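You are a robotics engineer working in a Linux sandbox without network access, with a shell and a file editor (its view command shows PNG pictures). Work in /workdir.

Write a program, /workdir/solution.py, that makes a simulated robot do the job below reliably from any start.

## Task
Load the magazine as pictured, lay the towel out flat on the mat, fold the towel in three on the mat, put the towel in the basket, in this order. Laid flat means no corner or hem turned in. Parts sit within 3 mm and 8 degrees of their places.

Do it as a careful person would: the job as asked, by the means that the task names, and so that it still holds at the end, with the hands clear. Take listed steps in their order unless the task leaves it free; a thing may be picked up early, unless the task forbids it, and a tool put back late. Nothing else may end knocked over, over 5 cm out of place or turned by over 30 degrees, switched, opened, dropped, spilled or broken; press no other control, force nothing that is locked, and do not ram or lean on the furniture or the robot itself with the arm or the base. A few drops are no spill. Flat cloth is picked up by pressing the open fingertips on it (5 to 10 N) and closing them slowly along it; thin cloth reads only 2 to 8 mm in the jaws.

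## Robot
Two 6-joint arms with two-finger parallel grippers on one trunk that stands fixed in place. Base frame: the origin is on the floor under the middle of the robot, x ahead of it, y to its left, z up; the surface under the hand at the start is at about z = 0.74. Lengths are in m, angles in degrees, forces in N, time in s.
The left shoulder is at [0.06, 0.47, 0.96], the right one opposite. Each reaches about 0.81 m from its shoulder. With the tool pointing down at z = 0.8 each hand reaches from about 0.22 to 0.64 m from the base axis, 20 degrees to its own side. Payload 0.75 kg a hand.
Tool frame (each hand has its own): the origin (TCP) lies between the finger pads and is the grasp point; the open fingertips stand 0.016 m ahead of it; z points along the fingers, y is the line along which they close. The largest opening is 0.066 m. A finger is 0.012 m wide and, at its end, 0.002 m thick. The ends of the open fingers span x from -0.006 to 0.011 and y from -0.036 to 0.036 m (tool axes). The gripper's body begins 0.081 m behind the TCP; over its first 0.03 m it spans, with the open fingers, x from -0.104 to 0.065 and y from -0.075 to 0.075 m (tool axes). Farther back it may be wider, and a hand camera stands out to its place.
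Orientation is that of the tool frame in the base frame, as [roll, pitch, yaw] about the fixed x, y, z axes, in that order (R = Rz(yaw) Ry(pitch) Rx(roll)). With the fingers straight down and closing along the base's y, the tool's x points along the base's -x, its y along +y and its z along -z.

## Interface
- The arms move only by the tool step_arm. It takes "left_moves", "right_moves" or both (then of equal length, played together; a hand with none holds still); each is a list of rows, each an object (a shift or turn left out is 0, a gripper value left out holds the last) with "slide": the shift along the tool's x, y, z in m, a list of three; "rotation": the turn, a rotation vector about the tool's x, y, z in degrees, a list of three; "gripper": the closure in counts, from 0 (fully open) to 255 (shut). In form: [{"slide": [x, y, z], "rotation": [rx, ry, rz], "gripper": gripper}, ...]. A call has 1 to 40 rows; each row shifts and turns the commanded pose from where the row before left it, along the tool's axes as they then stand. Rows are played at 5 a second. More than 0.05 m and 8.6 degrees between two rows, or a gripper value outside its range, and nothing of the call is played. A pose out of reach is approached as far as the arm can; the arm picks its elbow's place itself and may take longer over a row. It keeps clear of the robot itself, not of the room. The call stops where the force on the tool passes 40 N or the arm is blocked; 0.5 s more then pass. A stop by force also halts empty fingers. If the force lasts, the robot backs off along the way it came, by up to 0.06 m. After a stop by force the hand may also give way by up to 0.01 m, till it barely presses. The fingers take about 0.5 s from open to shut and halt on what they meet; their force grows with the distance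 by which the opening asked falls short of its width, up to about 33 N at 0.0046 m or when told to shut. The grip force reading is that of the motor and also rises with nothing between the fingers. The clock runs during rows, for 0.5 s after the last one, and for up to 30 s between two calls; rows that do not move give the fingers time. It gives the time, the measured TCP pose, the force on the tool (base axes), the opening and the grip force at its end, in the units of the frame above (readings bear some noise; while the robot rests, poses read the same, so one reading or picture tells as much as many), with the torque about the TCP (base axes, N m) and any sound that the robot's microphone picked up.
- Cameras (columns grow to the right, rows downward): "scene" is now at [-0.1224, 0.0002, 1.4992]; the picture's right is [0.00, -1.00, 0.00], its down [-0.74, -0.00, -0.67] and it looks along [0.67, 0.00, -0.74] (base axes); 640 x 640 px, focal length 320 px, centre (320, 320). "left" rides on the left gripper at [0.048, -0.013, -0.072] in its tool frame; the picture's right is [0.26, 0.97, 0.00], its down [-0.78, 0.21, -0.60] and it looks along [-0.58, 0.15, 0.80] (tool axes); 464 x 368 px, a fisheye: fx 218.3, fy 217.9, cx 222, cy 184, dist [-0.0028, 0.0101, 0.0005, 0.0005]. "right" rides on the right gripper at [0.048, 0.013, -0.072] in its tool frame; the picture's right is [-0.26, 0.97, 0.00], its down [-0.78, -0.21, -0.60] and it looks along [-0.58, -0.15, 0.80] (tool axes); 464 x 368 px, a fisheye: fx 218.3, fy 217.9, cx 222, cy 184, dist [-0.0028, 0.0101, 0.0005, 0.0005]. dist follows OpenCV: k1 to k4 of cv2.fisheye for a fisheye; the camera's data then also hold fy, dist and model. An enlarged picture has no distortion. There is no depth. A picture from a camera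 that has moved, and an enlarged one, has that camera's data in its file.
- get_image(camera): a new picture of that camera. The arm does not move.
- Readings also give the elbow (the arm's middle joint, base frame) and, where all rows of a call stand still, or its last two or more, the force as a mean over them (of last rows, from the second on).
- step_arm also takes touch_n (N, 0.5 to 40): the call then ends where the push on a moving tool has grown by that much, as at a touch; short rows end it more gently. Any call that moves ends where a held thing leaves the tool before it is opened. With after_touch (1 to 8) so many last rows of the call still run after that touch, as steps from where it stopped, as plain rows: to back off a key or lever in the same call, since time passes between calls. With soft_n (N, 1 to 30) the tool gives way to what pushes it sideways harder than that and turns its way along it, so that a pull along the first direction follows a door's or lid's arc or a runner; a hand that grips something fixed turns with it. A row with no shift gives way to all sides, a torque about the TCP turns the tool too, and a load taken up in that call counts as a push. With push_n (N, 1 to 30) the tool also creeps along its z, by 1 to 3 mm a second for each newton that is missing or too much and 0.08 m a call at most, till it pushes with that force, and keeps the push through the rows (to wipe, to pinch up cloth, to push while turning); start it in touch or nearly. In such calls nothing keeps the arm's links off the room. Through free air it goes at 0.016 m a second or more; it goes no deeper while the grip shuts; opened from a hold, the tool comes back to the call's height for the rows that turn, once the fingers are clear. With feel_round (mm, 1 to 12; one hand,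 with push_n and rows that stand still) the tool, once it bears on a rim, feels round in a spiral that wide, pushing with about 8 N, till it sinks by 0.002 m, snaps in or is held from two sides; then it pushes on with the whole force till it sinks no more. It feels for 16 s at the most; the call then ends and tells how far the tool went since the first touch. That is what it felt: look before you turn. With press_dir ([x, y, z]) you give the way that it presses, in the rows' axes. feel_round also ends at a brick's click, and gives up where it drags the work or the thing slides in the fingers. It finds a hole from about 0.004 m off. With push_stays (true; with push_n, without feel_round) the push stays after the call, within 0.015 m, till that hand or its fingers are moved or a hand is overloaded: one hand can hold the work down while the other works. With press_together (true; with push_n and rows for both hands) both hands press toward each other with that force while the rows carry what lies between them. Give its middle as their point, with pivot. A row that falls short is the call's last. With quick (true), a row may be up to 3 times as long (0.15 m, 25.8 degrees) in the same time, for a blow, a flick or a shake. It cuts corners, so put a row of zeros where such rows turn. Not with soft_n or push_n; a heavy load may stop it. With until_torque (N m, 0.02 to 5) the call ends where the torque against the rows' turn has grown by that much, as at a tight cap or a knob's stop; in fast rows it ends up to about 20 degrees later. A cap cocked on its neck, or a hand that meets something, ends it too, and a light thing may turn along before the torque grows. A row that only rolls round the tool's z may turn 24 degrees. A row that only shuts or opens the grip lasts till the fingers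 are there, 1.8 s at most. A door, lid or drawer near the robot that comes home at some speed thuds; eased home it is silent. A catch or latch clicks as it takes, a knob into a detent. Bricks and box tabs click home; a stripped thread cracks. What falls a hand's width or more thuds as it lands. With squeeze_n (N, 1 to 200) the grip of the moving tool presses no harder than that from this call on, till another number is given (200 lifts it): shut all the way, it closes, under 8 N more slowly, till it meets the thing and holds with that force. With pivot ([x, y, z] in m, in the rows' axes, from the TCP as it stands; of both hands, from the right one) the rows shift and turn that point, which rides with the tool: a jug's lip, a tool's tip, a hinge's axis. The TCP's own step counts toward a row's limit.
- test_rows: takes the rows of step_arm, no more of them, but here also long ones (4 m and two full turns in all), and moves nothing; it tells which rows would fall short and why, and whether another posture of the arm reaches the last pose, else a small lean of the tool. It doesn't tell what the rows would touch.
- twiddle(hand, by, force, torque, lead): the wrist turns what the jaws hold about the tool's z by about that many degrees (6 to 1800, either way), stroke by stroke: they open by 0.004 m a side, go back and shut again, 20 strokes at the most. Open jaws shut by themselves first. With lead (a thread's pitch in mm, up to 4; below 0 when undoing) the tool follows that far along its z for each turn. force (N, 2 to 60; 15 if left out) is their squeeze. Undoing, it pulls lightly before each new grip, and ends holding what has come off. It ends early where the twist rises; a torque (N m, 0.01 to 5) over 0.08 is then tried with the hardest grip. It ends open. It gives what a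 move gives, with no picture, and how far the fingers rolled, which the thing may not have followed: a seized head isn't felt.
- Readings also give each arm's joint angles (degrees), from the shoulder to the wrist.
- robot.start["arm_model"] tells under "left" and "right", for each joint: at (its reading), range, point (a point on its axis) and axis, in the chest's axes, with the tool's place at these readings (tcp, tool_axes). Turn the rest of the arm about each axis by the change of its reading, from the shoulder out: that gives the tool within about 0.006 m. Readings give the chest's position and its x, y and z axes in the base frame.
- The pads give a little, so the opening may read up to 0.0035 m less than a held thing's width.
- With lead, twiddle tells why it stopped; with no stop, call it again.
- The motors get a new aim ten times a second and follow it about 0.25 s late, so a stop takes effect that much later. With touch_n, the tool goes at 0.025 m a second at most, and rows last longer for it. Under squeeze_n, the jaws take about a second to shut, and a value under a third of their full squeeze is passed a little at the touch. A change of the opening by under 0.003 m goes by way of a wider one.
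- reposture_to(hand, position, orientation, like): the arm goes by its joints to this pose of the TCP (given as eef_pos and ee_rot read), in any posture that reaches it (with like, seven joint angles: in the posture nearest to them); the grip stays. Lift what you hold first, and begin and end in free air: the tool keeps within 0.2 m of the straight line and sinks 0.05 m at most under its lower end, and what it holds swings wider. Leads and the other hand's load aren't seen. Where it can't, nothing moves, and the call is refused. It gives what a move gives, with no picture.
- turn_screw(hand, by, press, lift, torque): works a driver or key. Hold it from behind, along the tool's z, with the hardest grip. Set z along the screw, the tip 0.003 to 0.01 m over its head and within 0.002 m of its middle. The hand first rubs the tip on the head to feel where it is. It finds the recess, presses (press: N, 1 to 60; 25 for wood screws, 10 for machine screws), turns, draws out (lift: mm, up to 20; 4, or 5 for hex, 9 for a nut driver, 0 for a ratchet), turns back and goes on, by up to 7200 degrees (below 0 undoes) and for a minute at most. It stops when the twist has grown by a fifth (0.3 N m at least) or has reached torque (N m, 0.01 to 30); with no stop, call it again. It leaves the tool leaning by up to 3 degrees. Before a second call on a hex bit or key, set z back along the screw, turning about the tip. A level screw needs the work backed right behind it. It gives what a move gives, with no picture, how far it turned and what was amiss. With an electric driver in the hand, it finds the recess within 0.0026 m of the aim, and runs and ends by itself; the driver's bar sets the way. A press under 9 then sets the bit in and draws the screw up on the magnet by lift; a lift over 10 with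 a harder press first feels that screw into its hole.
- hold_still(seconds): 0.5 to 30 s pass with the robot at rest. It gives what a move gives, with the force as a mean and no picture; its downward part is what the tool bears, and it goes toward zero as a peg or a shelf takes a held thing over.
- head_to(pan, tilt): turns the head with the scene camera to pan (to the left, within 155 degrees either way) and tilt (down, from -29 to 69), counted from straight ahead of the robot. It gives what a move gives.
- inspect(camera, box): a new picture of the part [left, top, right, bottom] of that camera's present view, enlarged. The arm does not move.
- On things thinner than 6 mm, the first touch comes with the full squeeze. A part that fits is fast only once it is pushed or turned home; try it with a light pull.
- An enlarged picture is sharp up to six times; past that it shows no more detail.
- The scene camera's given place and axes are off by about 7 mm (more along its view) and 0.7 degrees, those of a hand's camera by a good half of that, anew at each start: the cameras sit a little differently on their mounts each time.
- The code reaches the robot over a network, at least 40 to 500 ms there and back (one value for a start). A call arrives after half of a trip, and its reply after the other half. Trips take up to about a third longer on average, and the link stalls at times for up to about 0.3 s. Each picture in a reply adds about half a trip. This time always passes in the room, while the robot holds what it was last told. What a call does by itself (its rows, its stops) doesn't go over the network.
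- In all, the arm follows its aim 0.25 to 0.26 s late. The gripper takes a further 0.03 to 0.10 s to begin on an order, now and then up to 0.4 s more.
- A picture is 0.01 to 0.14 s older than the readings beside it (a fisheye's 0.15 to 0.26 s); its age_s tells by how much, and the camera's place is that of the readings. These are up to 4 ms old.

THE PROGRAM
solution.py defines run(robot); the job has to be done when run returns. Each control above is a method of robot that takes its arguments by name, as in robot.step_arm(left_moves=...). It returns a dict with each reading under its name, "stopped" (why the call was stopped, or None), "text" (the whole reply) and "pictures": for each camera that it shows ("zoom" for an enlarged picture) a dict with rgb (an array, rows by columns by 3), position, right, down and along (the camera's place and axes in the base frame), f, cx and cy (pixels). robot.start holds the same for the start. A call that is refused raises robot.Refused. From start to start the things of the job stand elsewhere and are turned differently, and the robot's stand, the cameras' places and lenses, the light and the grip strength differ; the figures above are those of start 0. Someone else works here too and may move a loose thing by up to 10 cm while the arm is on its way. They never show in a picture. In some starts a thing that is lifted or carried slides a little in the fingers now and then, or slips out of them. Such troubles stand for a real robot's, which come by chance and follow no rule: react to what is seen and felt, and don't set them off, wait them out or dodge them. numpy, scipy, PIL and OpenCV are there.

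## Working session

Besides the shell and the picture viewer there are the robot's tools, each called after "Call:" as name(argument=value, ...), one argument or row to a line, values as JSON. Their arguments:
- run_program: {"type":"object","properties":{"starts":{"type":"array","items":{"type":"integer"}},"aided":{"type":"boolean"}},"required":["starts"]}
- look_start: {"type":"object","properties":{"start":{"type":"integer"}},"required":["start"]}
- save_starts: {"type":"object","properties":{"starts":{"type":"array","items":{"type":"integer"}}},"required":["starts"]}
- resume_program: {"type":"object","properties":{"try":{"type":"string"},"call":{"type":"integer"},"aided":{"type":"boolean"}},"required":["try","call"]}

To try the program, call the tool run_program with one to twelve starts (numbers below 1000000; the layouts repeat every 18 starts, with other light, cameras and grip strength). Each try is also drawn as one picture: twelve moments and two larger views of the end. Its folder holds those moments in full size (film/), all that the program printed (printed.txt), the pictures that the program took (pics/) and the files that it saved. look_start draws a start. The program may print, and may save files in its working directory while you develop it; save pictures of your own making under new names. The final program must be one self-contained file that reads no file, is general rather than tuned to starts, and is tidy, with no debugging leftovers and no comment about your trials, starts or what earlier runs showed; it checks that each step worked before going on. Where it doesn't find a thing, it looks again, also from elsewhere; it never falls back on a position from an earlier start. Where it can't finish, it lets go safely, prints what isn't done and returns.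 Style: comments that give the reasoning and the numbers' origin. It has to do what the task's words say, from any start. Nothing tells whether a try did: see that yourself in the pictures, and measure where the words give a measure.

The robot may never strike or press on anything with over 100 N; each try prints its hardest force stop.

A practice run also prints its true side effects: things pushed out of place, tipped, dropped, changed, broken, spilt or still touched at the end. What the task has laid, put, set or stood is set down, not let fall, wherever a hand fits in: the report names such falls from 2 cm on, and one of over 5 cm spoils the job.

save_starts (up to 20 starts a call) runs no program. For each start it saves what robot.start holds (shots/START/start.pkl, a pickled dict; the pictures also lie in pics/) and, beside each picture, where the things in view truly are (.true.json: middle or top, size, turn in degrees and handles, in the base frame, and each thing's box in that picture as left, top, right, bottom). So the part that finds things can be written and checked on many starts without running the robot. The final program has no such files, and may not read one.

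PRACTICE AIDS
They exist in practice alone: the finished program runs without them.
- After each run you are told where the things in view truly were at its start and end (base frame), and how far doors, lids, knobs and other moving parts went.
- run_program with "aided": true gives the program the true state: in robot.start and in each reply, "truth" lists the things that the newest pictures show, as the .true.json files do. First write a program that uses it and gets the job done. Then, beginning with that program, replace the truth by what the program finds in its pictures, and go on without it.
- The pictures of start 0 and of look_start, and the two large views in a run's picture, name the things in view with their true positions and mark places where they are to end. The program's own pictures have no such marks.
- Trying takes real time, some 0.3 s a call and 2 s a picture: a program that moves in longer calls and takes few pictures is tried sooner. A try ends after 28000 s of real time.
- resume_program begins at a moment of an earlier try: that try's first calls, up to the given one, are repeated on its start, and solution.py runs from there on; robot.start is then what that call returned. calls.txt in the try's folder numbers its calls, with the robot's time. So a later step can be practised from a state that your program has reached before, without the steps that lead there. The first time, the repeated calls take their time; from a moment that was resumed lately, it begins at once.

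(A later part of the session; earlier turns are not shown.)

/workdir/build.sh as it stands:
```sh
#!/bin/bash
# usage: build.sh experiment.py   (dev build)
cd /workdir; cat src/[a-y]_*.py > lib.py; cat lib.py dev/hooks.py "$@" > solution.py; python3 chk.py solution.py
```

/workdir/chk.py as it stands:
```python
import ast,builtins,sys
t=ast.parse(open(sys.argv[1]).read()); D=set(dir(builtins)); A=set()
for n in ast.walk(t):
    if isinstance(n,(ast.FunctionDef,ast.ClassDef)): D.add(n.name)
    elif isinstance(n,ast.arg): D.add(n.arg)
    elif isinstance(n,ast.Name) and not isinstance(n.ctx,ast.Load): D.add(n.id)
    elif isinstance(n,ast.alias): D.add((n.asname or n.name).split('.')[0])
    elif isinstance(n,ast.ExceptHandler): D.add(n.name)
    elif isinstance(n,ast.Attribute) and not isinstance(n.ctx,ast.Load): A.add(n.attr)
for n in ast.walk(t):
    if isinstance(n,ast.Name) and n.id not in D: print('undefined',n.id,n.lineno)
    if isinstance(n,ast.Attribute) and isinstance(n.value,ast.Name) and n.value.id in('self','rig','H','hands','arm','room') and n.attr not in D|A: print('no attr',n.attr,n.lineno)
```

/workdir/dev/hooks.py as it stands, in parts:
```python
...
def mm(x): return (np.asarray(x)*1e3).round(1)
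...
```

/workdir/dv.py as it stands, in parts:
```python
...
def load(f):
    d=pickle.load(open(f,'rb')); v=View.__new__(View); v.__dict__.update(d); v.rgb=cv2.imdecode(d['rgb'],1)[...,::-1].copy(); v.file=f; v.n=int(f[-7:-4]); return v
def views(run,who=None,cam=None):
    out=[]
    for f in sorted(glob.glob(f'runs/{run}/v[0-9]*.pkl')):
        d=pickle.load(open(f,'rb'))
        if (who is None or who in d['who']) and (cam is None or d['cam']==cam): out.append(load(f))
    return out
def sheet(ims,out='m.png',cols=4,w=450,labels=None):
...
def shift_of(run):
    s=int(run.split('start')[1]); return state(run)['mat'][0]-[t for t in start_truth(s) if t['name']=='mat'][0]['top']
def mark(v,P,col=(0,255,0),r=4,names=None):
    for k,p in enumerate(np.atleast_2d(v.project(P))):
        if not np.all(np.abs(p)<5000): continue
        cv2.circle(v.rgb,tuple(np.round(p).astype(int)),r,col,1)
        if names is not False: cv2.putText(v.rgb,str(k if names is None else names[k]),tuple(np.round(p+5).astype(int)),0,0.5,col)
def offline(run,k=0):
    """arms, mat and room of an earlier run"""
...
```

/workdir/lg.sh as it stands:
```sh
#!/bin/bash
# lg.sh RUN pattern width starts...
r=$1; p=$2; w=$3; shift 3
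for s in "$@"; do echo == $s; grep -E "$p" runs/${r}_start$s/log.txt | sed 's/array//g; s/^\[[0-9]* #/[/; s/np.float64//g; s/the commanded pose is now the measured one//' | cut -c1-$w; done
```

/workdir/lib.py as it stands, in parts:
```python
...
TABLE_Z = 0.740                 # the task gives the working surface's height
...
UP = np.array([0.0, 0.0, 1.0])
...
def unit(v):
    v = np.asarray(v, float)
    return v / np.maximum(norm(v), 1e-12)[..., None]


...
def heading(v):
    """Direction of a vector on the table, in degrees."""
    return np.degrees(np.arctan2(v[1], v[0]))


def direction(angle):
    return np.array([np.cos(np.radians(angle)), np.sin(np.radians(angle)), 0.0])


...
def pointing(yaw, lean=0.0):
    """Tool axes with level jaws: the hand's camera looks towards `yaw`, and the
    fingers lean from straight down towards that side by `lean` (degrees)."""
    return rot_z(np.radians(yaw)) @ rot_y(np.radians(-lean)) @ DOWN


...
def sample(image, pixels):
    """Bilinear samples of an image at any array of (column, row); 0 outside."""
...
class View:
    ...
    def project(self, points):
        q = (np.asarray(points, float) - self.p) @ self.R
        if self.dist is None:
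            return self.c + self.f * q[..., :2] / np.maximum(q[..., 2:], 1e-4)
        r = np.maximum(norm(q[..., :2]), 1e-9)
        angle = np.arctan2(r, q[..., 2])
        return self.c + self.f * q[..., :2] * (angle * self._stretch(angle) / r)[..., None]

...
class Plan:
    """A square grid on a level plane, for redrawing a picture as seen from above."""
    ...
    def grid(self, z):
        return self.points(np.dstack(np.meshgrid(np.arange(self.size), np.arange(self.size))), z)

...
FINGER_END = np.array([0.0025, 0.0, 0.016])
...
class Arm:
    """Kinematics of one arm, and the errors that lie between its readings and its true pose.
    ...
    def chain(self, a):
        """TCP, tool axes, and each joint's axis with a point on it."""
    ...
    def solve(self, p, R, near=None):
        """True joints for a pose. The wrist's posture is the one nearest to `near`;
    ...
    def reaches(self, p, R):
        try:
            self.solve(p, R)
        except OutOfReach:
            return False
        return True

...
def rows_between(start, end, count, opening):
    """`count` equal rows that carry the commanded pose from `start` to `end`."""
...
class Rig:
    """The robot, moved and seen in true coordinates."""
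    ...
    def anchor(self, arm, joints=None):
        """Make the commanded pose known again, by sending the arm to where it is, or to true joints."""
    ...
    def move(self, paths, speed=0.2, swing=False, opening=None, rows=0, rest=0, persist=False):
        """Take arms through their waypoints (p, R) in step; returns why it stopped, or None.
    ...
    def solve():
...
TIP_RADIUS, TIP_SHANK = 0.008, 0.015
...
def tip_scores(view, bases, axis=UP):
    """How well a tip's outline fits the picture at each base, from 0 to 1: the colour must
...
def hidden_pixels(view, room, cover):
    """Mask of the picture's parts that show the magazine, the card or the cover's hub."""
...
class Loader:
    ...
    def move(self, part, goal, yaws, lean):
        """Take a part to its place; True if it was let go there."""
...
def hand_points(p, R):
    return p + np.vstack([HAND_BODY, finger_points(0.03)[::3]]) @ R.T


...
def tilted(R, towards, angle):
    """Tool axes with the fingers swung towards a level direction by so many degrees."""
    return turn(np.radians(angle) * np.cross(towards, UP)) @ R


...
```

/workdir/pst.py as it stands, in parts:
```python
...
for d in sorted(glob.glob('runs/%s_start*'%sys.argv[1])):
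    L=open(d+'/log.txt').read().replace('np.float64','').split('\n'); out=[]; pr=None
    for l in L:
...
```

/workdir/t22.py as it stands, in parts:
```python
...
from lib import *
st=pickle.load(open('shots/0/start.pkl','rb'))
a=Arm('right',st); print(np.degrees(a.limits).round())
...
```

```bash
cd /workdir && ./lg.sh 047 "pick|insert|move|survey|left the" 200 34 | head -9; cat > t32.py <<'EOF'
from dv import *
run='047_start34'; arms,mat,room=offline(run); sh=shift_of(run)
V=[v for v in views(run,'survey')]; p=np.array([0.461,0.272,0.74])+sh*[1,1,0]
out=[]
for v in V[:4]+V[-2:]:
    g=Plan(p,0.008,0.001).grid(TABLE_Z).reshape(-1,3); sc=tip_scores(v,g); hid=hidden_pixels(v,room,np.array([0.5167,0.4949,0.74]))
    print(v.n,v.cam,sc.max().round(2),mm(g[sc.argmax()]-p) if 0 else (g[sc.argmax()]-p).round(3),sample(hid,v.project(g[sc.argmax()][None]+TIP_SHANK*UP)))
    mark(v,p,r=2,names=False); out.append(v)
sheet(out,cols=3,w=620)
EOF
python3 t32.py
```

```text
== 34
[51 v24] survey (['p', 'p', 'p', 'p', 'p', 'c', 'c', 'c', 'c'], ([0.5167, 0.4949, 0.74  ]))
[61 v26] pick ('plain', ([0.4382, 0.1723, 0.74  ]), -30, 0, ([-1.1,  0.3,  9.2]), 0.0146)
[66 v27] insert (np.True_, ([ 0.7, -2.3,  0. ]), ([0.2, 0. , 1.2]))
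[68 v27] move True
[79 v29] pick ('plain', ([0.4568, 0.3194, 0.74  ]), -30, 0, ([-2.5,  0. ,  6.1]), 0.0146)
[83 v30] insert (np.False_, ([ 0.2, -1.7,  0. ]), ([-0.2, -0.7,  8.7]))
[87 v31] insert (np.False_, ([ 0.2, -1.9,  0. ]), ([-2.1, -0.3,  7.3]))
[91 v32] insert (np.False_, ([ 0.4, -1.8,  0. ]), ([-2.3,  2.1,  4.9]))
23 scene 0.81 [0.001 0.002 0.   ] [1]
24 left 0.43 [0.005 0.    0.   ] [0]
33 scene 0.81 [0.001 0.002 0.   ] [1]
34 left 0.42 [ 0.005 -0.001  0.   ] [0]
81 scene 0.82 [0.001 0.002 0.   ] [1]
82 left 0.44 [ 0.005 -0.001  0.   ] [0]
```

View /workdir/m.png

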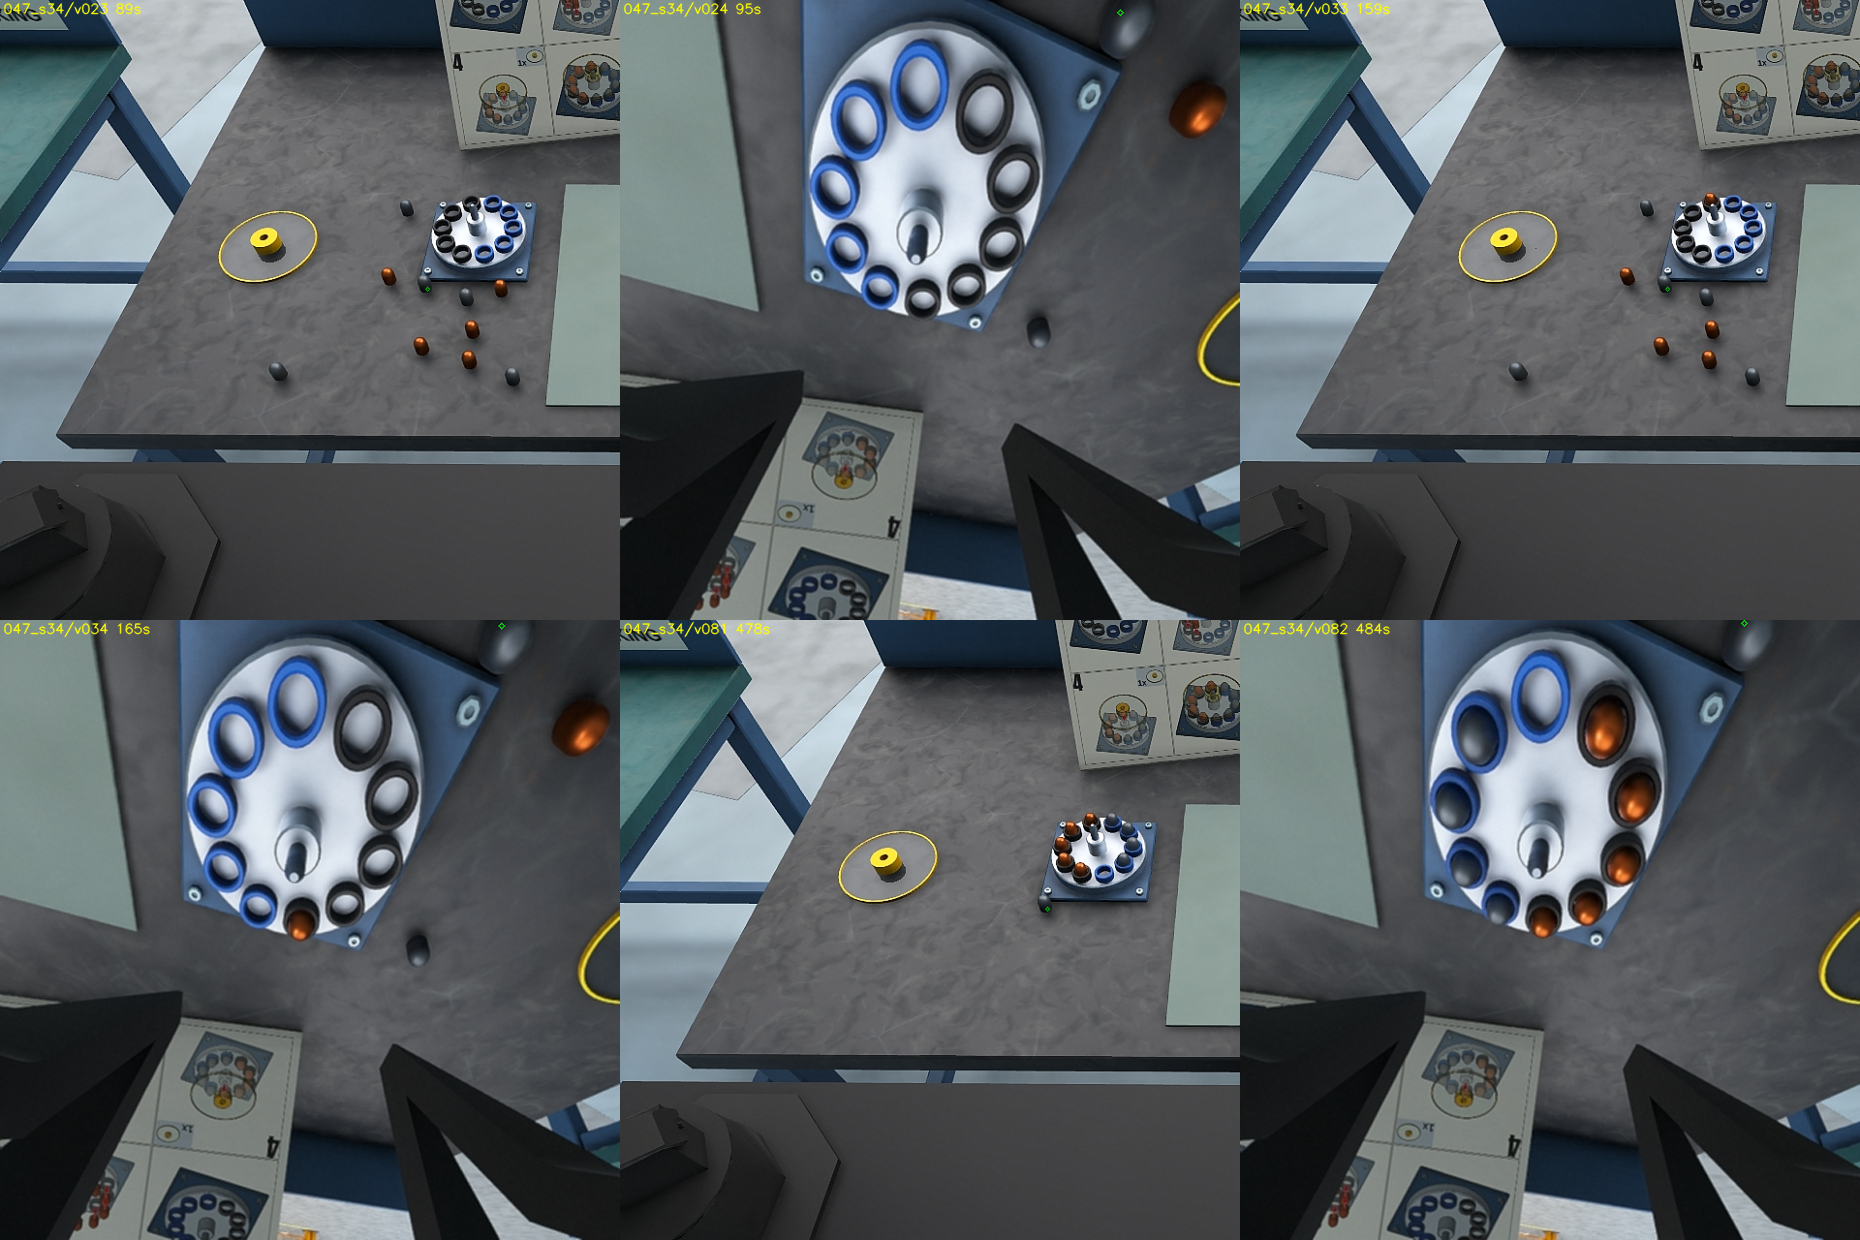

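```bash
cd /workdir && for s in 19 21 24 29 33 34; do echo == $s; sed '/STEP/,$d' runs/047_start$s/log.txt | grep -E "pick|insert|move|survey|left the|stopped|POST|reach" | sed 's/array//g; s/np\.//g' | awk '/ pick /{p=$0; n=0; next} /insert \(True/{next} /move True/{if(n)print "   ok"; next} {if(!n&&p)print p; n=1; print "   " $0}' | cut -c1-170 | grep -v "survey (\[\]"; grep -m1 STEP runs/047_start$s/log.txt; done; grep -h " pick " runs/047_start*/log.txt | grep -v cover | sed 's/.*array(\[\([^]]*\)\]), 0\.0.*/\1/' | tr -d ' ' | tr '\n' ' '
```

```text
== 19
   [93 #49 v23] survey (['p', 'p', 'p', 'p', 'p', 'c', 'c', 'c', 'c', 'c'], ([0.5234, 0.3942, 0.74  ]))
[173 #105 v34] pick ('plain', ([0.2822, 0.2575, 0.74  ]), -45, 0, ([-1.,  0., 10.]), 0.0142)
     [185] {'stopped': 'stopped in row 3 (left hand): it sank and bears again, or is held from two sides; the commanded pose is now the measured one', 'the left tool went
   ok
[223 #139 v40] pick ('coated', ([0.4037, 0.4992, 0.74  ]), 0, 0, ([-1. , -0. ,  9.9]), 0.0145)
     [237] {'stopped': 'stopped in row 3 (left hand): it sank and bears again, or is held from two sides; the commanded pose is now the measured one', 'the left tool went
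   ok
[347 #221 v55] pick ('cover', ([0.5212, 0.3936, 0.74  ]), -15, 0, ([-1.4, -0.2,  7.7]), 0.0322)
     [358] {'stopped': 'stopped in row 3 (left hand): it sank and bears again, or is held from two sides; the commanded pose is now the measured one', 'the left tool went
   ok
[367 #234 v58] STEP open_out
== 21
   [77 #49 v23] survey (['p', 'p', 'p', 'p', 'p', 'c', 'c', 'c', 'c', 'c'], ([0.5942, 0.4387, 0.74  ]))
[142 #105 v34] pick ('plain', ([0.3615, 0.2444, 0.74  ]), -30, 0, ([-0.9, -0. , 10.4]), 0.0147)
     [150] {'stopped': 'stopped in row 3 (left hand): it sank and bears again, or is held from two sides; the commanded pose is now the measured one', 'the left tool went
   ok
[248 #203 v52] pick ('coated', ([0.3438, 0.3723, 0.74  ]), -30, 0, ([-0.5,  0.4, 10.2]), 0.0147)
     [258] {'stopped': 'stopped in row 3 (left hand): it sank and bears again, or is held from two sides; the commanded pose is now the measured one', 'the left tool went
   ok
[285 #233 v58] STEP open_out
== 24
   [88 #49 v23] survey (['p', 'p', 'p', 'p', 'p', 'c', 'c', 'c', 'c', 'c'], ([0.4674, 0.3205, 0.74  ]))
[215 #143 v40] pick ('coated', ([0.3923, 0.1231, 0.74  ]), -45, 0, ([-2.7,  0.5,  9.5]), 0.0147)
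     [226] {'stopped': 'stopped in row 3 (left hand): it sank and bears again, or is held from two sides; the commanded pose is now the measured one', 'the left tool went
   ok
[344 #237 v58] STEP open_out
== 29
   [85 #49 v23] survey (['p', 'p', 'p', 'p', 'p', 'c', 'c', 'c', 'c', 'c'], ([0.5669, 0.4833, 0.74  ]))
[99 #57 v25] pick ('plain', ([0.5879, 0.2731, 0.74  ]), -15, 0, ([ 0.5, -0.3, 10.5]), 0.0144)
     [108] {'stopped': 'stopped in row 3 (left hand): it sank and bears again, or is held from two sides; the commanded pose is now the measured one', 'the left tool went
   ok
[200 #139 v40] pick ('coated', ([0.458 , 0.3529, 0.74  ]), -90, 0, ([-1.2,  0.7, 11.1]), 0.0143)
     [211] {'stopped': 'stopped in row 3 (left hand): it sank and bears again, or is held from two sides; the commanded pose is now the measured one', 'the left tool went
   ok
[322 #233 v58] STEP open_out
== 33
   [95 #49 v23] survey (['p', 'p', 'p', 'p', 'p', 'c', 'c', 'c', 'c', 'c'], ([0.5386, 0.5623, 0.74  ]))
[113 #59 v25] pick ('plain', ([0.651 , 0.2967, 0.74  ]), -15, 16, ([ 0.7,  0.6, 15. ]), 0.0148)
     [126] {'stopped': 'stopped in row 3 (left hand): it sank and bears again, or is held from two sides; the commanded pose is now the measured one', 'the left tool went
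   ok
[142 #77 v28] pick ('plain', ([0.4473, 0.2192, 0.74  ]), -30, 0, ([ 0.9,  0.3, 10.9]), 0.0148)
     [153] {'stopped': 'stopped in row 3 (left hand): it sank and bears again, or is held from two sides; the commanded pose is now the measured one', 'the left tool went
   ok
[384 #237 v58] STEP open_out
== 34
   [95 #51 v24] survey (['p', 'p', 'p', 'p', 'p', 'c', 'c', 'c', 'c'], ([0.5167, 0.4949, 0.74  ]))
[131 #79 v29] pick ('plain', ([0.4568, 0.3194, 0.74  ]), -30, 0, ([-2.5,  0. ,  6.1]), 0.0146)
   [137 #83 v30] insert (False_, ([ 0.2, -1.7,  0. ]), ([-0.2, -0.7,  8.7]))
   [141 #87 v31] insert (False_, ([ 0.2, -1.9,  0. ]), ([-2.1, -0.3,  7.3]))
   [146 #91 v32] insert (False_, ([ 0.4, -1.8,  0. ]), ([-2.3,  2.1,  4.9]))
   [154 #95 v32] move False
   [165 #100 v34] survey (['p', 'p', 'p', 'p', 'c', 'c', 'c', 'c'], ([0.5167, 0.4949, 0.74  ]))
[174 #108 v36] pick ('plain', ([0.4573, 0.321 , 0.74  ]), 0, 0, ([-0.9,  0.4, 10.4]), 0.0146)
     [190] {'stopped': 'stopped in row 3 (left hand): it sank and bears again, or is held from two sides; the commanded pose is now the measured one', 'the left tool went
   ok
[266 #176 v48] pick ('coated', ([0.5791, 0.3195, 0.74  ]), -15, 4, ([ 2. , -0.1, 11.9]), 0.0143)
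     [279] {'stopped': 'stopped in row 3 (left hand): it sank and bears again, or is held from two sides; the commanded pose is now the measured one', 'the left tool went
   ok
[317 #212 v54] pick ('coated', ([0.3089, 0.1442, 0.74  ]), -45, 0, ([-0.9,  0.5,  9.3]), 0.0146)
     [333] {'stopped': 'stopped in row 3 (left hand): the force on the tool passed its limit at 40 N (the readings are from after the stop); the commanded pose is now the
   ok
[349 #230 v57] pick ('coated', ([0.3154, 0.4197, 0.74  ]), -15, 0, ([-3.8,  0. ,  9.1]), 0.0146)
[488 #289 v84] STEP open_out
-1.3,-0.1,8.6 -2.6,0.3,10. -1.4,-0.,10.1 -1.,0.,10. -2.3,0.2,9.6 -1.,-0.,9.9 -1.5,0.1,10. -2.2,0.1,10. -1.5,0.1,9.6 -0.3,0.,10.1 -1.4,0.,8.7 -1.3,0.3,9.2 -1.8,0.2,9.5 -0.9,-0.,10.4 -0.7,0.3,9.2 -1.4,0.2,9.4 -1.4,-0.2,9.9 -1.7,0.3,9.4 -0.9,0.2,10.4 -0.5,0.4,10.2 1.,0.2,10.5 0.3,0.6,10.6 2.7,0.6,12.8 -4.7,0.6,8.8 -2.4,0.,9.5 -2.7,0.5,9.5 -2.2,0.5,9.4 -2.8,0.5,9.7 -0.6,0.3,10.3 -2.,0.2,9.1 0.5,-0.3,10.5 -1.,-0.,9.8 -0.4,0.6,9.9 -1.7,0.4,9.8 -1.6,0.8,10.2 -1.2,0.7,11.1 -0.4,0.4,10.1 -0.,0.2,10.8 -1.4,0.3,10.3 -1.9,0.4,10.5 0.7,0.6,15. 0.9,0.3,10.9 -2.,0.4,9.2 -1.8,0.3,9.5 -1.1,0.3,10.5 1.6,0.3,10.5 -0.4,0.4,10.7 -1.1,0.,9.5 -0.1,0.,11.3 -0.8,0.5,9.3 -1.1,0.3,9.2 -2.5,0.,6.1 -0.9,0.4,10.4 -0.1,0.6,10.7 -0.9,0.5,9.6 -0.7,0.2,9.8 2.,-0.1,11.9 0.7,0.5,11.7 -0.9,0.5,9.3 -3.8,0.,9.1 
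```

```bash
cd /workdir && sed -n '/STEP/,$p' runs/047_start21/log.txt | grep -E "STEP|TROUBLE|see|pinch|press|stopped|reach|hang" | sed 's/array//g; s/np.float64//g' | cut -c1-230 | head -42
```

```text
[285 #233 v58] STEP open_out
[294 #240 v59] press [('r', (-2.4), (3.5), (13.8))]
[300 #244 v59] pinch right at [ 430.5 -495.5] close 106 lean 4 open 48 -> 2.6 slope 1.4
[313 #249 v61] see area 0.37 box [ 404.6 -170.8] [129.2 386.9] -8 (341,-163) 114° 30/4 d1.93 | (350,-90) 105° 59/60 d0.66 | (447,18) 85° 63/79 d-0.03 | (489,-21) 123° 281/61 d1.09 | (428,-369) 75° 46/34 d0.39
[326 #257 v62] press [('l', (-9.7), (9.8), (13.5))]
[333 #261 v62] pinch left at [453.1 -28.5] close -127 lean 15 open 48 -> 1.3 slope -0.0
[337 #264 v63] hanging truth [[463, 119, 250], [440, -122, 93], [430, -242, 289], [422, -12, 137]] 0.18
[337 #263 v62] hang 300.0
[354 #273 v65] see area 0.51 box [538.7 -53.3] [270.1 292.4] -34 (373,-116) 96° 59/174 d0.06 | (408,-4) 96° 51/27 d0.42 | (535,123) 91° 89/126 d-0.03 | (603,70) 86° 37/87 d0.39 | (583,-228) 108° 29/33 d0.89 | (562,-244) 97° 45/29 
[367 #281 v66] press [('l', (-10.5), (10.5), (9.3))]
[373 #285 v66] pinch left at [399.6 -94. ] close 66 lean 27 open 48 -> 2.4 slope 0.9
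[380 #290 v67] hanging truth [[411, 81, 93], [391, 46, 309], [408, -178, 311], [452, -204, 100]] 0.12
[380 #289 v66] hang 230.1
[403 #301 v69] see area 0.73 box [465.3 -59.6] [261.7 284.9] -1 (593,57) 99° 59/176 | (580,-188) 78° 29/31 | (357,-199) 89° 85/153 | (354,84) 93° 237/86 flat False out -23
[403 #301 v69] STEP lay_again
[414 #308 v70] press [('l', (-6.2), (5.7), (15.4))]
[422 #312 v70] pinch left at [379.2  64.4] close -5 lean 4 open 48 -> 2.9 slope 0.6
[432 #319 v71] press [('r', (-4.7), (5.2), (17.4))]
[439 #323 v71] pinch right at [ 385.9 -176.6] close 11 lean 7 open 48 -> 2.6 slope 0.3
[447 #330 v72] hanging truth [[420, 78, 312], [427, 59, 74], [411, -210, 79], [420, -223, 314]] 0.08
[447 #329 v71] hang 268.2
[471 #341 v74] see area 0.89 box [459.3 -78.1] [273.3 298.2] 1 (589,72) 87° 248/262 | (597,-224) 79° 263/79 | (330,-225) 91° 142/269 | (327,63) 91° 264/286 flat False out -22
[471 #341 v74] STEP turn_out
  [484] {'left hand out of reach, approached as far as the arm can': 'row 26 (row 26: the arm would meet the other arm; short by 0.036 m and 2.0 degrees)'}
[489 #349 v74] press [('r', (-4.3), (5.3), (11.4)), ('l', (11.8), (12.5), (3.5))]
[508 #357 v76] see area 0.74 box [514.6 -79.3] [270.2 289.9] 5 (620,71) 89° 77/103 | (598,-216) 89° 53/70 | (391,-206) 86° 35/212 | (370,30) 91° 158/118 flat False out -13
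[508 #357 v76] STEP lay_again
[516 #361 v77] press [('l', (15.5), (16.9), (3.2))]
[522 #365 v77] pinch left at [402.9  22.6] close 11 lean 4 open 48 -> 0.0 slope 3.0
[525 #368 v78] press [('l', (15.1), (16.5), (4.3))]
[532 #372 v78] pinch left at [403.1  22. ] close 11 lean 4 open 54 -> 0.0 slope 3.0
[534 #375 v79] press [('l', (15.4), (16.9), (3.2))]
[541 #379 v79] pinch left at [406.4  22. ] close 11 lean 4 open 60 -> 0.0 slope 3.0
TROUBLE Trouble('the left hand got no hold of the towel') ['lay_again', 'take']
[550 #385 v81] see area 0.74 box [514.5 -79.3] [270.2 290. ] 5 (619,71) 90° 81/104 | (598,-216) 91° 61/70 | (392,-207) 86° 36/211 | (370,30) 91° 167/119 flat False out -14
[550 #385 v81] STEP lay_again
[558 #389 v82] press [('l', (15.2), (16.6), (4.9))]
[565 #393 v82] pinch left at [402.4  21.6] close 11 lean 4 open 48 -> 0.0 slope 3.0
[567 #396 v83] press [('l', (15.3), (16.8), (4.9))]
[574 #400 v83] pinch left at [403.6  21.9] close 11 lean 4 open 54 -> 0.0 slope 3.0
[576 #403 v84] press [('l', (16.0), (17.5), (4.0))]
[583 #407 v84] pinch left at [405.8  20.9] close 11 lean 4 open 60 -> 0.0 slope 3.0
```

```bash
cd /workdir && cat > dev/e31.py <<'EOF'
def main(robot):
    rig=Rig(robot); rng=np.random.default_rng(0); out=[]
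    for a in rig.arms: rig.anchor(a)
    rig.move({a:[(np.array([0.4,a.side*0.3,0.95]),pointing(-a.side*30))] for a in rig.arms},swing=True,rest=2)
    def rnd(a,p):
        while 1:
            R=tilted(pointing(heading(p-a.shoulder)+rng.uniform(-90,90)),direction(heading(p-a.shoulder)+rng.uniform(-60,60)),rng.uniform(0,45))
            if a.reaches(p,R): return R
            p+=0.005*unit(a.shoulder-p)
    tcp=lambda p,R:(p-R@FINGER_END,R)
    for n in range(260):
        A,B=rig.arms if n%2 else rig.arms[::-1]
        p=np.array([rng.uniform(.3,.6),rng.uniform(-.2,.1)*A.side,0.76]); R=rnd(A,p)
        q=p+[rng.uniform(-.28,.15),B.side*rng.uniform(-.1,.05),rng.uniform(0,0.05)]; q[0]=max(q[0],.27); Q=rnd(B,q); q0=q+[0,B.side*0.33,0]
        rows={A.name+'_moves':rows_between(A.command,tcp(p,R),2,0.0)+[{'slide':[0,0,0]}]*35,
              B.name+'_moves':rows_between(B.command,tcp(q0,Q),2,0.0)+rows_between(tcp(q0,Q),tcp(q,Q),35,0.0)}
        try: r=robot.test_rows(**rows)
        except robot.Refused as e: print(e); continue
        out.append((A.name,p,R,q0,q,Q,r['text']))
    pickle.dump(out,open('tr.pkl','wb'))
    for o in out[:3]: print(o[-1][:400])
EOF
./build.sh dev/e31.py
```

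```text
undefined STATE 2333
```

Call:
run_program(
  starts=[0],
  aided=true,
)

```text
start 0: the program ran to its end; ended at 128 s after 263 calls; force stops 0; side effects: none; picture: runs/048_start0/film.png
truly, at the start (base frame, m): plain weld tip middle [0.448, 0.213, 0.751], turned 18.0 degrees; plain weld tip middle [0.493, 0.367, 0.751], turned -99.0 degrees; plain weld tip middle [0.407, 0.33, 0.751], turned 72.0 degrees; plain weld tip middle [0.455, 0.5, 0.751], turned 86.0 degrees; plain weld tip middle [0.417, 0.292, 0.751], turned 19.0 degrees; coated weld tip middle [0.507, 0.185, 0.751], turned -117.0 degrees; coated weld tip middle [0.344, 0.35, 0.751], turned -109.0 degrees; coated weld tip middle [0.396, 0.485, 0.751], turned -16.0 degrees; coated weld tip middle [0.432, 0.372, 0.751], turned 55.0 degrees; coated weld tip middle [0.478, 0.319, 0.751], turned 169.0 degrees; magazine cover middle [0.62, 0.415, 0.75], turned 9.0 degrees; towel middle [0.464, -0.33, 0.759], its own corners [[0.489, -0.303, 0.741], [0.511, -0.411, 0.741], [0.496, -0.441, 0.748], [0.361, -0.245, 0.741]], 35% lying open; mat top [0.52, -0.025, 0.744], turned -90.0 degrees; basket top [0.672, -0.422, 0.744], turned -93.0 degrees
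truly, at the end (base frame, m): plain weld tip middle [0.448, 0.213, 0.751], turned 18.0 degrees; plain weld tip middle [0.493, 0.367, 0.751], turned -99.0 degrees; plain weld tip middle [0.407, 0.33, 0.751], turned 72.0 degrees; plain weld tip middle [0.455, 0.5, 0.751], turned 86.0 degrees; plain weld tip middle [0.417, 0.292, 0.751], turned 19.0 degrees; coated weld tip middle [0.507, 0.185, 0.751], turned -117.0 degrees; coated weld tip middle [0.344, 0.35, 0.751], turned -109.0 degrees; coated weld tip middle [0.396, 0.485, 0.751], turned -16.0 degrees; coated weld tip middle [0.432, 0.372, 0.751], turned 55.0 degrees; coated weld tip middle [0.478, 0.319, 0.751], turned 169.0 degrees; magazine cover middle [0.62, 0.415, 0.75], turned 9.0 degrees; towel middle [0.464, -0.33, 0.759], its own corners [[0.489, -0.303, 0.741], [0.511, -0.411, 0.741], [0.496, -0.441, 0.748], [0.361, -0.245, 0.741]], 35% lying open; mat top [0.52, -0.025, 0.744], turned -90.0 degrees; basket middle [0.672, -0.422, 0.76], turned -93.0 degrees
every row is in reach
right hand would fall short: row 2, 3, 4, 5, 6, 7, 8, 9, 10, 11, 12, 13, 14, 15, 16, 17, 18, 19, 20, 21, 22, 23, 24, 25, 26, 27 (row 2: the arm would meet the robot's body; short by 0.026 m and 13.0 degrees; another posture of the arm reaches the last pose)
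left hand would fall short: row 32, 33, 34 (row 32: the arm can't take that pose from this posture; short by 0.008 m and 0.0 degrees; another posture of the arm reaches the last pose)
wall 185
```

```bash
cd /workdir && cat > t33.py <<'EOF'
from dv import *
import re,collections
D=pickle.load(open('runs/048_start0/tr.pkl','rb')); s0=pickle.load(open('shots/0/start.pkl','rb')); arms={n:Arm(n,s0) for n in ('left','right')}
print(collections.Counter(re.sub(r'[\d., ]+',' ',d[-1])[:90] for d in D).most_common(12))
def segs(a,p,R):
    j=a.solve(p,R); t,_,ax,P=a.chain(j); return np.linspace(P[2],P[3],15),np.linspace(P[3],p-0.12*R[:,2],6),hand_points(p,R),np.linspace(p-0.1*R[:,2],p,8)
rows=[]
for name,p,R,q0,q,Q,text in D:
    A=arms[name]; B=arms['left' if name=='right' else 'right']
    m=re.search(B.name+r' hand would fall short:[^(]*\(row (\d+): the arm would meet the other',text)
    if m: k=int(m[1])-2; hit=1
    elif 'every row' in text: k=35; hit=0
    else: continue
    if k<2: continue
    try: a,b=segs(A,p,R),segs(B,q0+(q-q0)*k/35,Q)
    except OutOfReach: continue
    d=np.array([[cdist(x,y).min() for y in b] for x in a]); d=np.minimum(d,d.T)
    rows.append([hit,d[0,0],d[0,1],d[1,1],d[0,2],d[1,2],d[2,2],d[3,3]])
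rows=np.array(rows); np.set_printoptions(precision=0,linewidth=150)
print('ff fw ww fh wh hh tt'); H=rows[rows[:,0]==1,1:]*1e3; N=rows[rows[:,0]==0,1:]*1e3
print(len(H),len(N)); print(H[np.argsort(-H[:,5])][:28]); print('hit min',H.min(0),'free min',N.min(0))
EOF
python3 t33.py
```

```text
[('every row is in reach', 109), ('left hand would fall short: row (row : the arm would meet the other arm; short by m and de', 53), ('right hand would fall short: row (row : the arm would meet the other arm; short by m and d', 46), ("left hand would fall short: row (row : the arm can't take that pose from this posture; sho", 14), ('right hand would fall short: row (row : joint at its end ( is at the shoulder); short by m', 14), ("right hand would fall short: row (row : the arm can't take that pose from this posture; sh", 10), ('left hand would fall short: row (row : joint at its end ( is at the shoulder); short by m ', 8), ("left hand would fall short: row (row : the arm would meet the robot's body; short by m and", 4), ("right hand would fall short: row (row : the arm would meet the robot's body; short by m an", 2)]
ff fw ww fh wh hh tt
99 109
[[174. 156. 197.  36.  85.  47. 204.]
 [ 87.  71.  75.  32.  25.  14. 154.]
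 [ 93.  78.  90.  38.  37.   9. 146.]
 [168. 121. 115.  51.  29.   7. 121.]
 [157. 148. 145.  29.  24.   6. 134.]
 [175. 120. 120.  38.  36.   6.  91.]
 [185. 175. 123.  56.  19.   5.  42.]
 [168. 152. 150.  35.  31.   5. 150.]
 [171. 162. 144.  45.  28.   5. 111.]
 [159. 154. 145.  41.  24.   5. 141.]
 [170. 160. 119.  43.  35.   5.  86.]
 [157. 124. 119.  36.  27.   4. 104.]
 [165. 115. 115.  32.  28.   4. 112.]
 [191. 176. 124.  56.  24.   4.  51.]
 [153. 141. 137.  36.  16.   4. 137.]
 [186. 173. 129.  56.  25.   4.  56.]
 [168. 129. 114.  11.  11.   4.  83.]
 [162. 148. 136.  55.  23.   4. 128.]
 [174. 153. 132.  38.  24.   4.  81.]
 [194. 176. 118.  60.  21.   4.  37.]
 [162. 119. 116.  36.  36.   3.  58.]
 [135. 132. 111.  44.  22.   3.  80.]
 [169. 168. 144.  61.  26.   3. 109.]
 [200. 141. 113.  55.  32.   3.  59.]
 [169. 153. 136.  33.  22.   3. 108.]
 [ 92.  90.  89.  43.  23.   3.  89.]
 [172. 158. 147.  43.  28.   3. 153.]
 [195. 175. 120.  55.  18.   3.  44.]]
hit min [76. 71. 58. 11.  1.  0.  6.] free min [85. 84. 77. 28.  5.  1.  6.]
```

```bash
cd /workdir && f(){ sed -n "/$2/,/$3/p" runs/047_start$1/log.txt | grep -E "STEP|TROUBLE|see|pinch|press|stopped|reach|tug|truth|POST" | grep -v hanging | sed 's/array//g; s/np.float64//g; s/^\[[0-9]* #/[/; s/ [0-9]*\/[0-9]*//g' | cut -c1-${4:-200}; }; echo 29; f 29 "#300 v69" "#510 v92"; echo 24; f 24 "#347 v75" "#392 v81"
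```

```text
29
[300 v69]  truth [[292, -174, 1], [490, -164, 6], [503, 123, 3], [275, 113, 1]] 0.83
[300 v69] see area 0.85 box [409.6 -25.3] [271.5 292.6] 2 (539,123) 83° | (534,-166) 91° | (293,-173) 96° | (274,113) 94° flat False out -21
[300 v69] STEP turn_out
[308 v69] press [('r', (-4.0), (4.4), (16.3)), ('l', (-1.7), (3.9), (9.9))]
[316 v71]  truth [[296, -172, 1], [491, -133, 5], [567, 123, 4], [277, 110, 1]] 0.92
[316 v71] see area 0.93 box [430.8 -24.8] [304.7 289.8] 4 (569,124) 89° | (537,-160) 110° | (295,-171) 95° | (276,109) 92° flat False out -24
[316 v71] STEP turn_out
  [502] {'left hand out of reach, approached as far as the arm can': 'row 27 (row 27: the arm would meet the other arm; short by 0.04 m and 2.0 degrees)'}
  [502] {'left hand out of reach, approached as far as the arm can': 'row 1 (row 1: the arm would meet the other arm; short by 0.022 m and 1.0 degrees)'}
  [504] {'left hand out of reach, approached as far as the arm can': 'row 2 (row 2: the arm would meet the other arm; short by 0.008 m and 0.0 degrees)'}
[321 v71] press [('r', (12.2), (10.8), (4.9)), ('l', (102.7), (104.3), (3.8))]
POSTURE left [-69.  55.  44.   1.  53.  -2.] [-62.  49.  29.  -3.  70.  -2.]
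  [509] {'left hand out of reach, approached as far as the arm can': 'row 2 (row 2: the arm is stretched; short by 0.036 m and 1.0 degrees)'}
POSTURE left [-63.  42.  37.   1.  66.  -0.] [-60.  55.  12.  -3.  82.  -1.]
  [511] {'left hand out of reach, approached as far as the arm can': 'row 1 (row 1: the arm is stretched; short by 0.033 m and 4.0 degrees)'}
POSTURE left [ 33. -35. 115.   0. 100.  33.] [-59.  53.  14.  -3.  82.  -1.]
[329 v73]  truth [[296, -172, 1], [491, -133, 5], [567, 123, 4], [277, 110, 1]] 0.92
[329 v73] see area 0.93 box [430.8 -24.8] [304.7 289.9] 4 (568,124) 89° | (537,-160) 110° | (295,-171) 94° | (276,109) 93° flat False out -23
[329 v73] STEP smooth
  [537] {'stopped': 'stopped in row 2 (right hand): the force on the tool passed its limit at 40 N (the readings are from after the stop); the commanded pose is now the measured one'}
TROUBLE Trouble('a move was cut short (stopped in row 2 (right hand): the force on the tool passed its limit at 40 N (the readings are from after the stop); the commanded pose is now the measured one)
[345 v75]  truth [[296, -172, 1], [485, -122, 2], [567, 123, 4], [277, 109, 1]] 0.92
[345 v75] see area 0.92 box [430.4 -24.8] [303.8 289.7] 4 (568,124) 90° | (534,-157) 119° | (296,-171) 93° | (276,109) 93° flat False out -23
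[345 v75] STEP smooth
[353 v75] press [('l', (-4.5), (3.9), (10.7)), ('r', (-2.1), (2.3), (6.9))]
[375 v75]  truth [[296, -172, 1], [508, -98, 11], [569, 123, 2], [277, 109, 1]] 0.93
[375 v75] tug ([[([555.8, 113.7]), ([555.4, 120.3])], [([565.3, -35.7]), ([ 573.2, -159.2])]], None)
[381 v77]  truth [[296, -172, 1], [508, -98, 11], [569, 123, 2], [277, 109, 1]] 0.93
[381 v77] see area 0.94 box [429.8 -25.4] [303.1 290.2] 3 (569,123) 91° | (581,-105) 104° | (295,-170) 94° | (276,109) 92° flat False out -23
[381 v77] STEP smooth
[389 v77] press [('r', (-3.4), (4.0), (10.5)), ('l', (-4.1), (7.4), (7.6))]
[399 v77]  truth [[338, -192, 1], [609, -132, 29], [569, 124, 2], [282, 91, 1]] 0.93
[399 v77] tug ([[([ 525., -147.]), ([ 573.7, -144.1])], [([ 307.8, -160.1]), ([ 294.2, -161. ])]], None)
[405 v79]  truth [[338, -192, 1], [610, -131, 28], [569, 124, 2], [282, 91, 1]] 0.93
[405 v79] see area 0.96 box [455.9 -26.5] [317.5 294.3] 10 (568,124) 91° | (636,-135) 68° | (338,-190) 102° | (281,90) 92° flat False out 27
[405 v79] STEP lay_again
[412 v80] press [('l', (-5.3), (6.4), (14.4))]
[416 v80] pinch left at [314.6  81.6] close 9 lean 4 open 48 -> 2.9 slope -0.2
[422 v81] press [('r', (-2.6), (2.2), (11.9))]
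[426 v81] pinch right at [ 362.  -167.5] close 9 lean 4 open 48 -> 2.2 slope -0.3
[443 v84]  truth [[511, -176, 2], [275, -162, 1], [288, 129, 1], [495, 118, 3]] 0.86
[443 v84] see area 0.87 box [416.1 -21.6] [271.7 300. ] -3 (544,120) 85° | (544,-175) 81° | (275,-161) 88° | (287,128) 90° flat False out -23
[443 v84] STEP turn_out
[451 v84] press [('r', (-4.4), (5.1), (12.4)), ('l', (-2.8), (5.5), (12.9))]
[459 v86]  truth [[578, -167, 4], [283, -160, 1], [290, 126, 1], [487, 67, 2]] 0.92
[459 v86] see area 0.93 box [434.  -19.8] [302.6 290.3] -1 (526,116) 121° | (579,-165) 88° | (283,-158) 88° | (290,126) 90° flat False out -24
[459 v86] STEP turn_out
[467 v86] press [('l', (-5.8), (5.0), (9.2)), ('r', (-6.4), (7.1), (10.1))]
[475 v88]  truth [[578, -167, 4], [283, -160, 1], [295, 127, 1], [590, 110, 8]] 0.96
[475 v88] see area 0.96 box [436.  -22.1] [306.4 289.4] -2 (594,111) 86° | (578,-166) 89° | (283,-158) 88° | (294,127) 94° flat False out -15
[475 v88] STEP smooth
[483 v88] press [('l', (-7.1), (4.7), (8.6)), ('r', (-5.9), (5.9), (13.2))]
[487 v88]  truth [[579, -172, 4], [283, -160, 1], [295, 127, 1], [590, 110, 8]] 0.97
[487 v88] tug ([[([576.3, 103.4]), ([576.6, 111.8])], [([ 566.1, -154.7]), ([ 565.6, -168. ])]], None)
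[493 v90]  truth [[579, -172, 4], [283, -160, 1], [295, 127, 1], [590, 110, 8]] 0.97
[493 v90] see area 0.97 box [435.9 -22.1] [306.3 290. ] -2 (593,111) 84° | (580,-172) 86° | (283,-158) 89° | (294,127) 94° flat True out -15
[493 v90] STEP smooth
[501 v90] press [('l', (-3.9), (3.7), (11.7)), ('r', (-2.6), (3.5), (12.7))]
[504 v90]  truth [[579, -172, 4], [284, -160, 1], [297, 129, 1], [590, 110, 8]] 0.97
[504 v90] tug ([[([396.2, 110.4]), ([396.6, 119.6])], [([ 385.5, -150.7]), ([ 385.1, -160.1])]], None)
[510 v92]  truth [[579, -172, 4], [284, -160, 1], [297, 129, 1], [590, 110, 8]] 0.97
24
[347 v75]  truth [[280, -272, 7], [487, -265, 13], [502, 25, 2], [272, 18, 1]] 0.85
[347 v75] see area 0.87 box [ 404.1 -124.3] [271.4 301.1] 0 (537,24) 86° | (531,-273) 84° | (283,-273) 92° | (272,18) 92° flat False out -23
[347 v75] STEP turn_out
  [570] {'left hand out of reach, approached as far as the arm can': 'row 27 (row 27: the arm would meet the other arm; short by 0.029 m and 2.0 degrees)'}
  [571] {'left hand out of reach, approached as far as the arm can': 'row 1 (row 1: the arm would meet the other arm; short by 0.021 m and 1.0 degrees)'}
  [572] {'left hand out of reach, approached as far as the arm can': 'row 1 (row 1: the arm would meet the other arm; short by 0.008 m and 0.0 degrees)'}
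[352 v75] press [('r', (30.0), (28.3), (3.9)), ('l', (126.8), (128.2), (4.0))]
  [576] {'left hand out of reach, approached as far as the arm can': 'row 15 (row 15: the arm is stretched; short by 0.007 m and 0.0 degrees)'}
POSTURE left [-69.  54.  39.   0.  63.  -0.] [-61.  54.  17.   2.  84.   2.]
  [577] {'left hand out of reach, approached as far as the arm can': 'row 1 (row 1: the arm is stretched; short by 0.02 m and 1.0 degrees)'}
POSTURE left [-60.  41.  37.  -0.  70.   3.] [-60.  54.  15.   2.  86.   3.]
  [578] {'left hand out of reach, approached as far as the arm can': 'row 1 (row 1: the arm is stretched; short by 0.022 m and 3.0 degrees)'}
POSTURE left [ 33. -32. 113.   0.  99.  33.] [-58.  53.  20.   2.  86.   3.]
[360 v77]  truth [[280, -272, 7], [487, -265, 13], [502, 25, 2], [272, 18, 1]] 0.85
[360 v77] see area 0.87 box [ 404.1 -124.3] [271.4 301.1] 0 (537,23) 86° | (531,-273) 84° | (283,-273) 92° | (272,18) 92° flat False out -23
[360 v77] STEP turn_out
  [601] {'stopped': 'stopped in row 30 (left hand): the force on the tool passed its limit at 40 N (the readings are from after the stop) (hand on the other arm); the commanded pose is now the measure
  [606] {'stopped': 'stopped in row 4 (right hand): the force on the tool passed its limit at 47 N (the readings are from after the stop); the commanded pose is now the measured one'}
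TROUBLE Trouble('a move was cut short (stopped in row 4 (right hand): the force on the tool passed its limit at 47 N (the readings are from after the stop); the commanded pose is now the measured one)
[376 v79]  truth [[282, -271, 7], [487, -264, 13], [504, 25, 2], [272, 18, 1]] 0.84
[376 v79] see area 0.86 box [ 404.4 -123.8] [272.7 300.9] 0 (539,24) 87° | (532,-272) 84° | (285,-273) 93° | (272,17) 91° flat False out -23
[376 v79] STEP turn_out
[384 v79] press [('r', (-6.9), (5.3), (12.8)), ('l', (-6.1), (7.5), (8.6))]
[392 v81]  truth [[283, -271, 7], [574, -262, 1], [564, 23, 4], [274, 16, 1]] 0.99
```

```bash
cd /workdir && python3 - <<'EOF'
from dv import *
V=[v for v in views('047_start29','see') if 68<=v.n<=92 and v.who[-1]=='enlarge']+[v for v in views('047_start24','see') if 74<=v.n<=88 and v.who[-1]=='enlarge']
sheet(V,cols=6,w=320)
EOF
```

```text
(no output)
```

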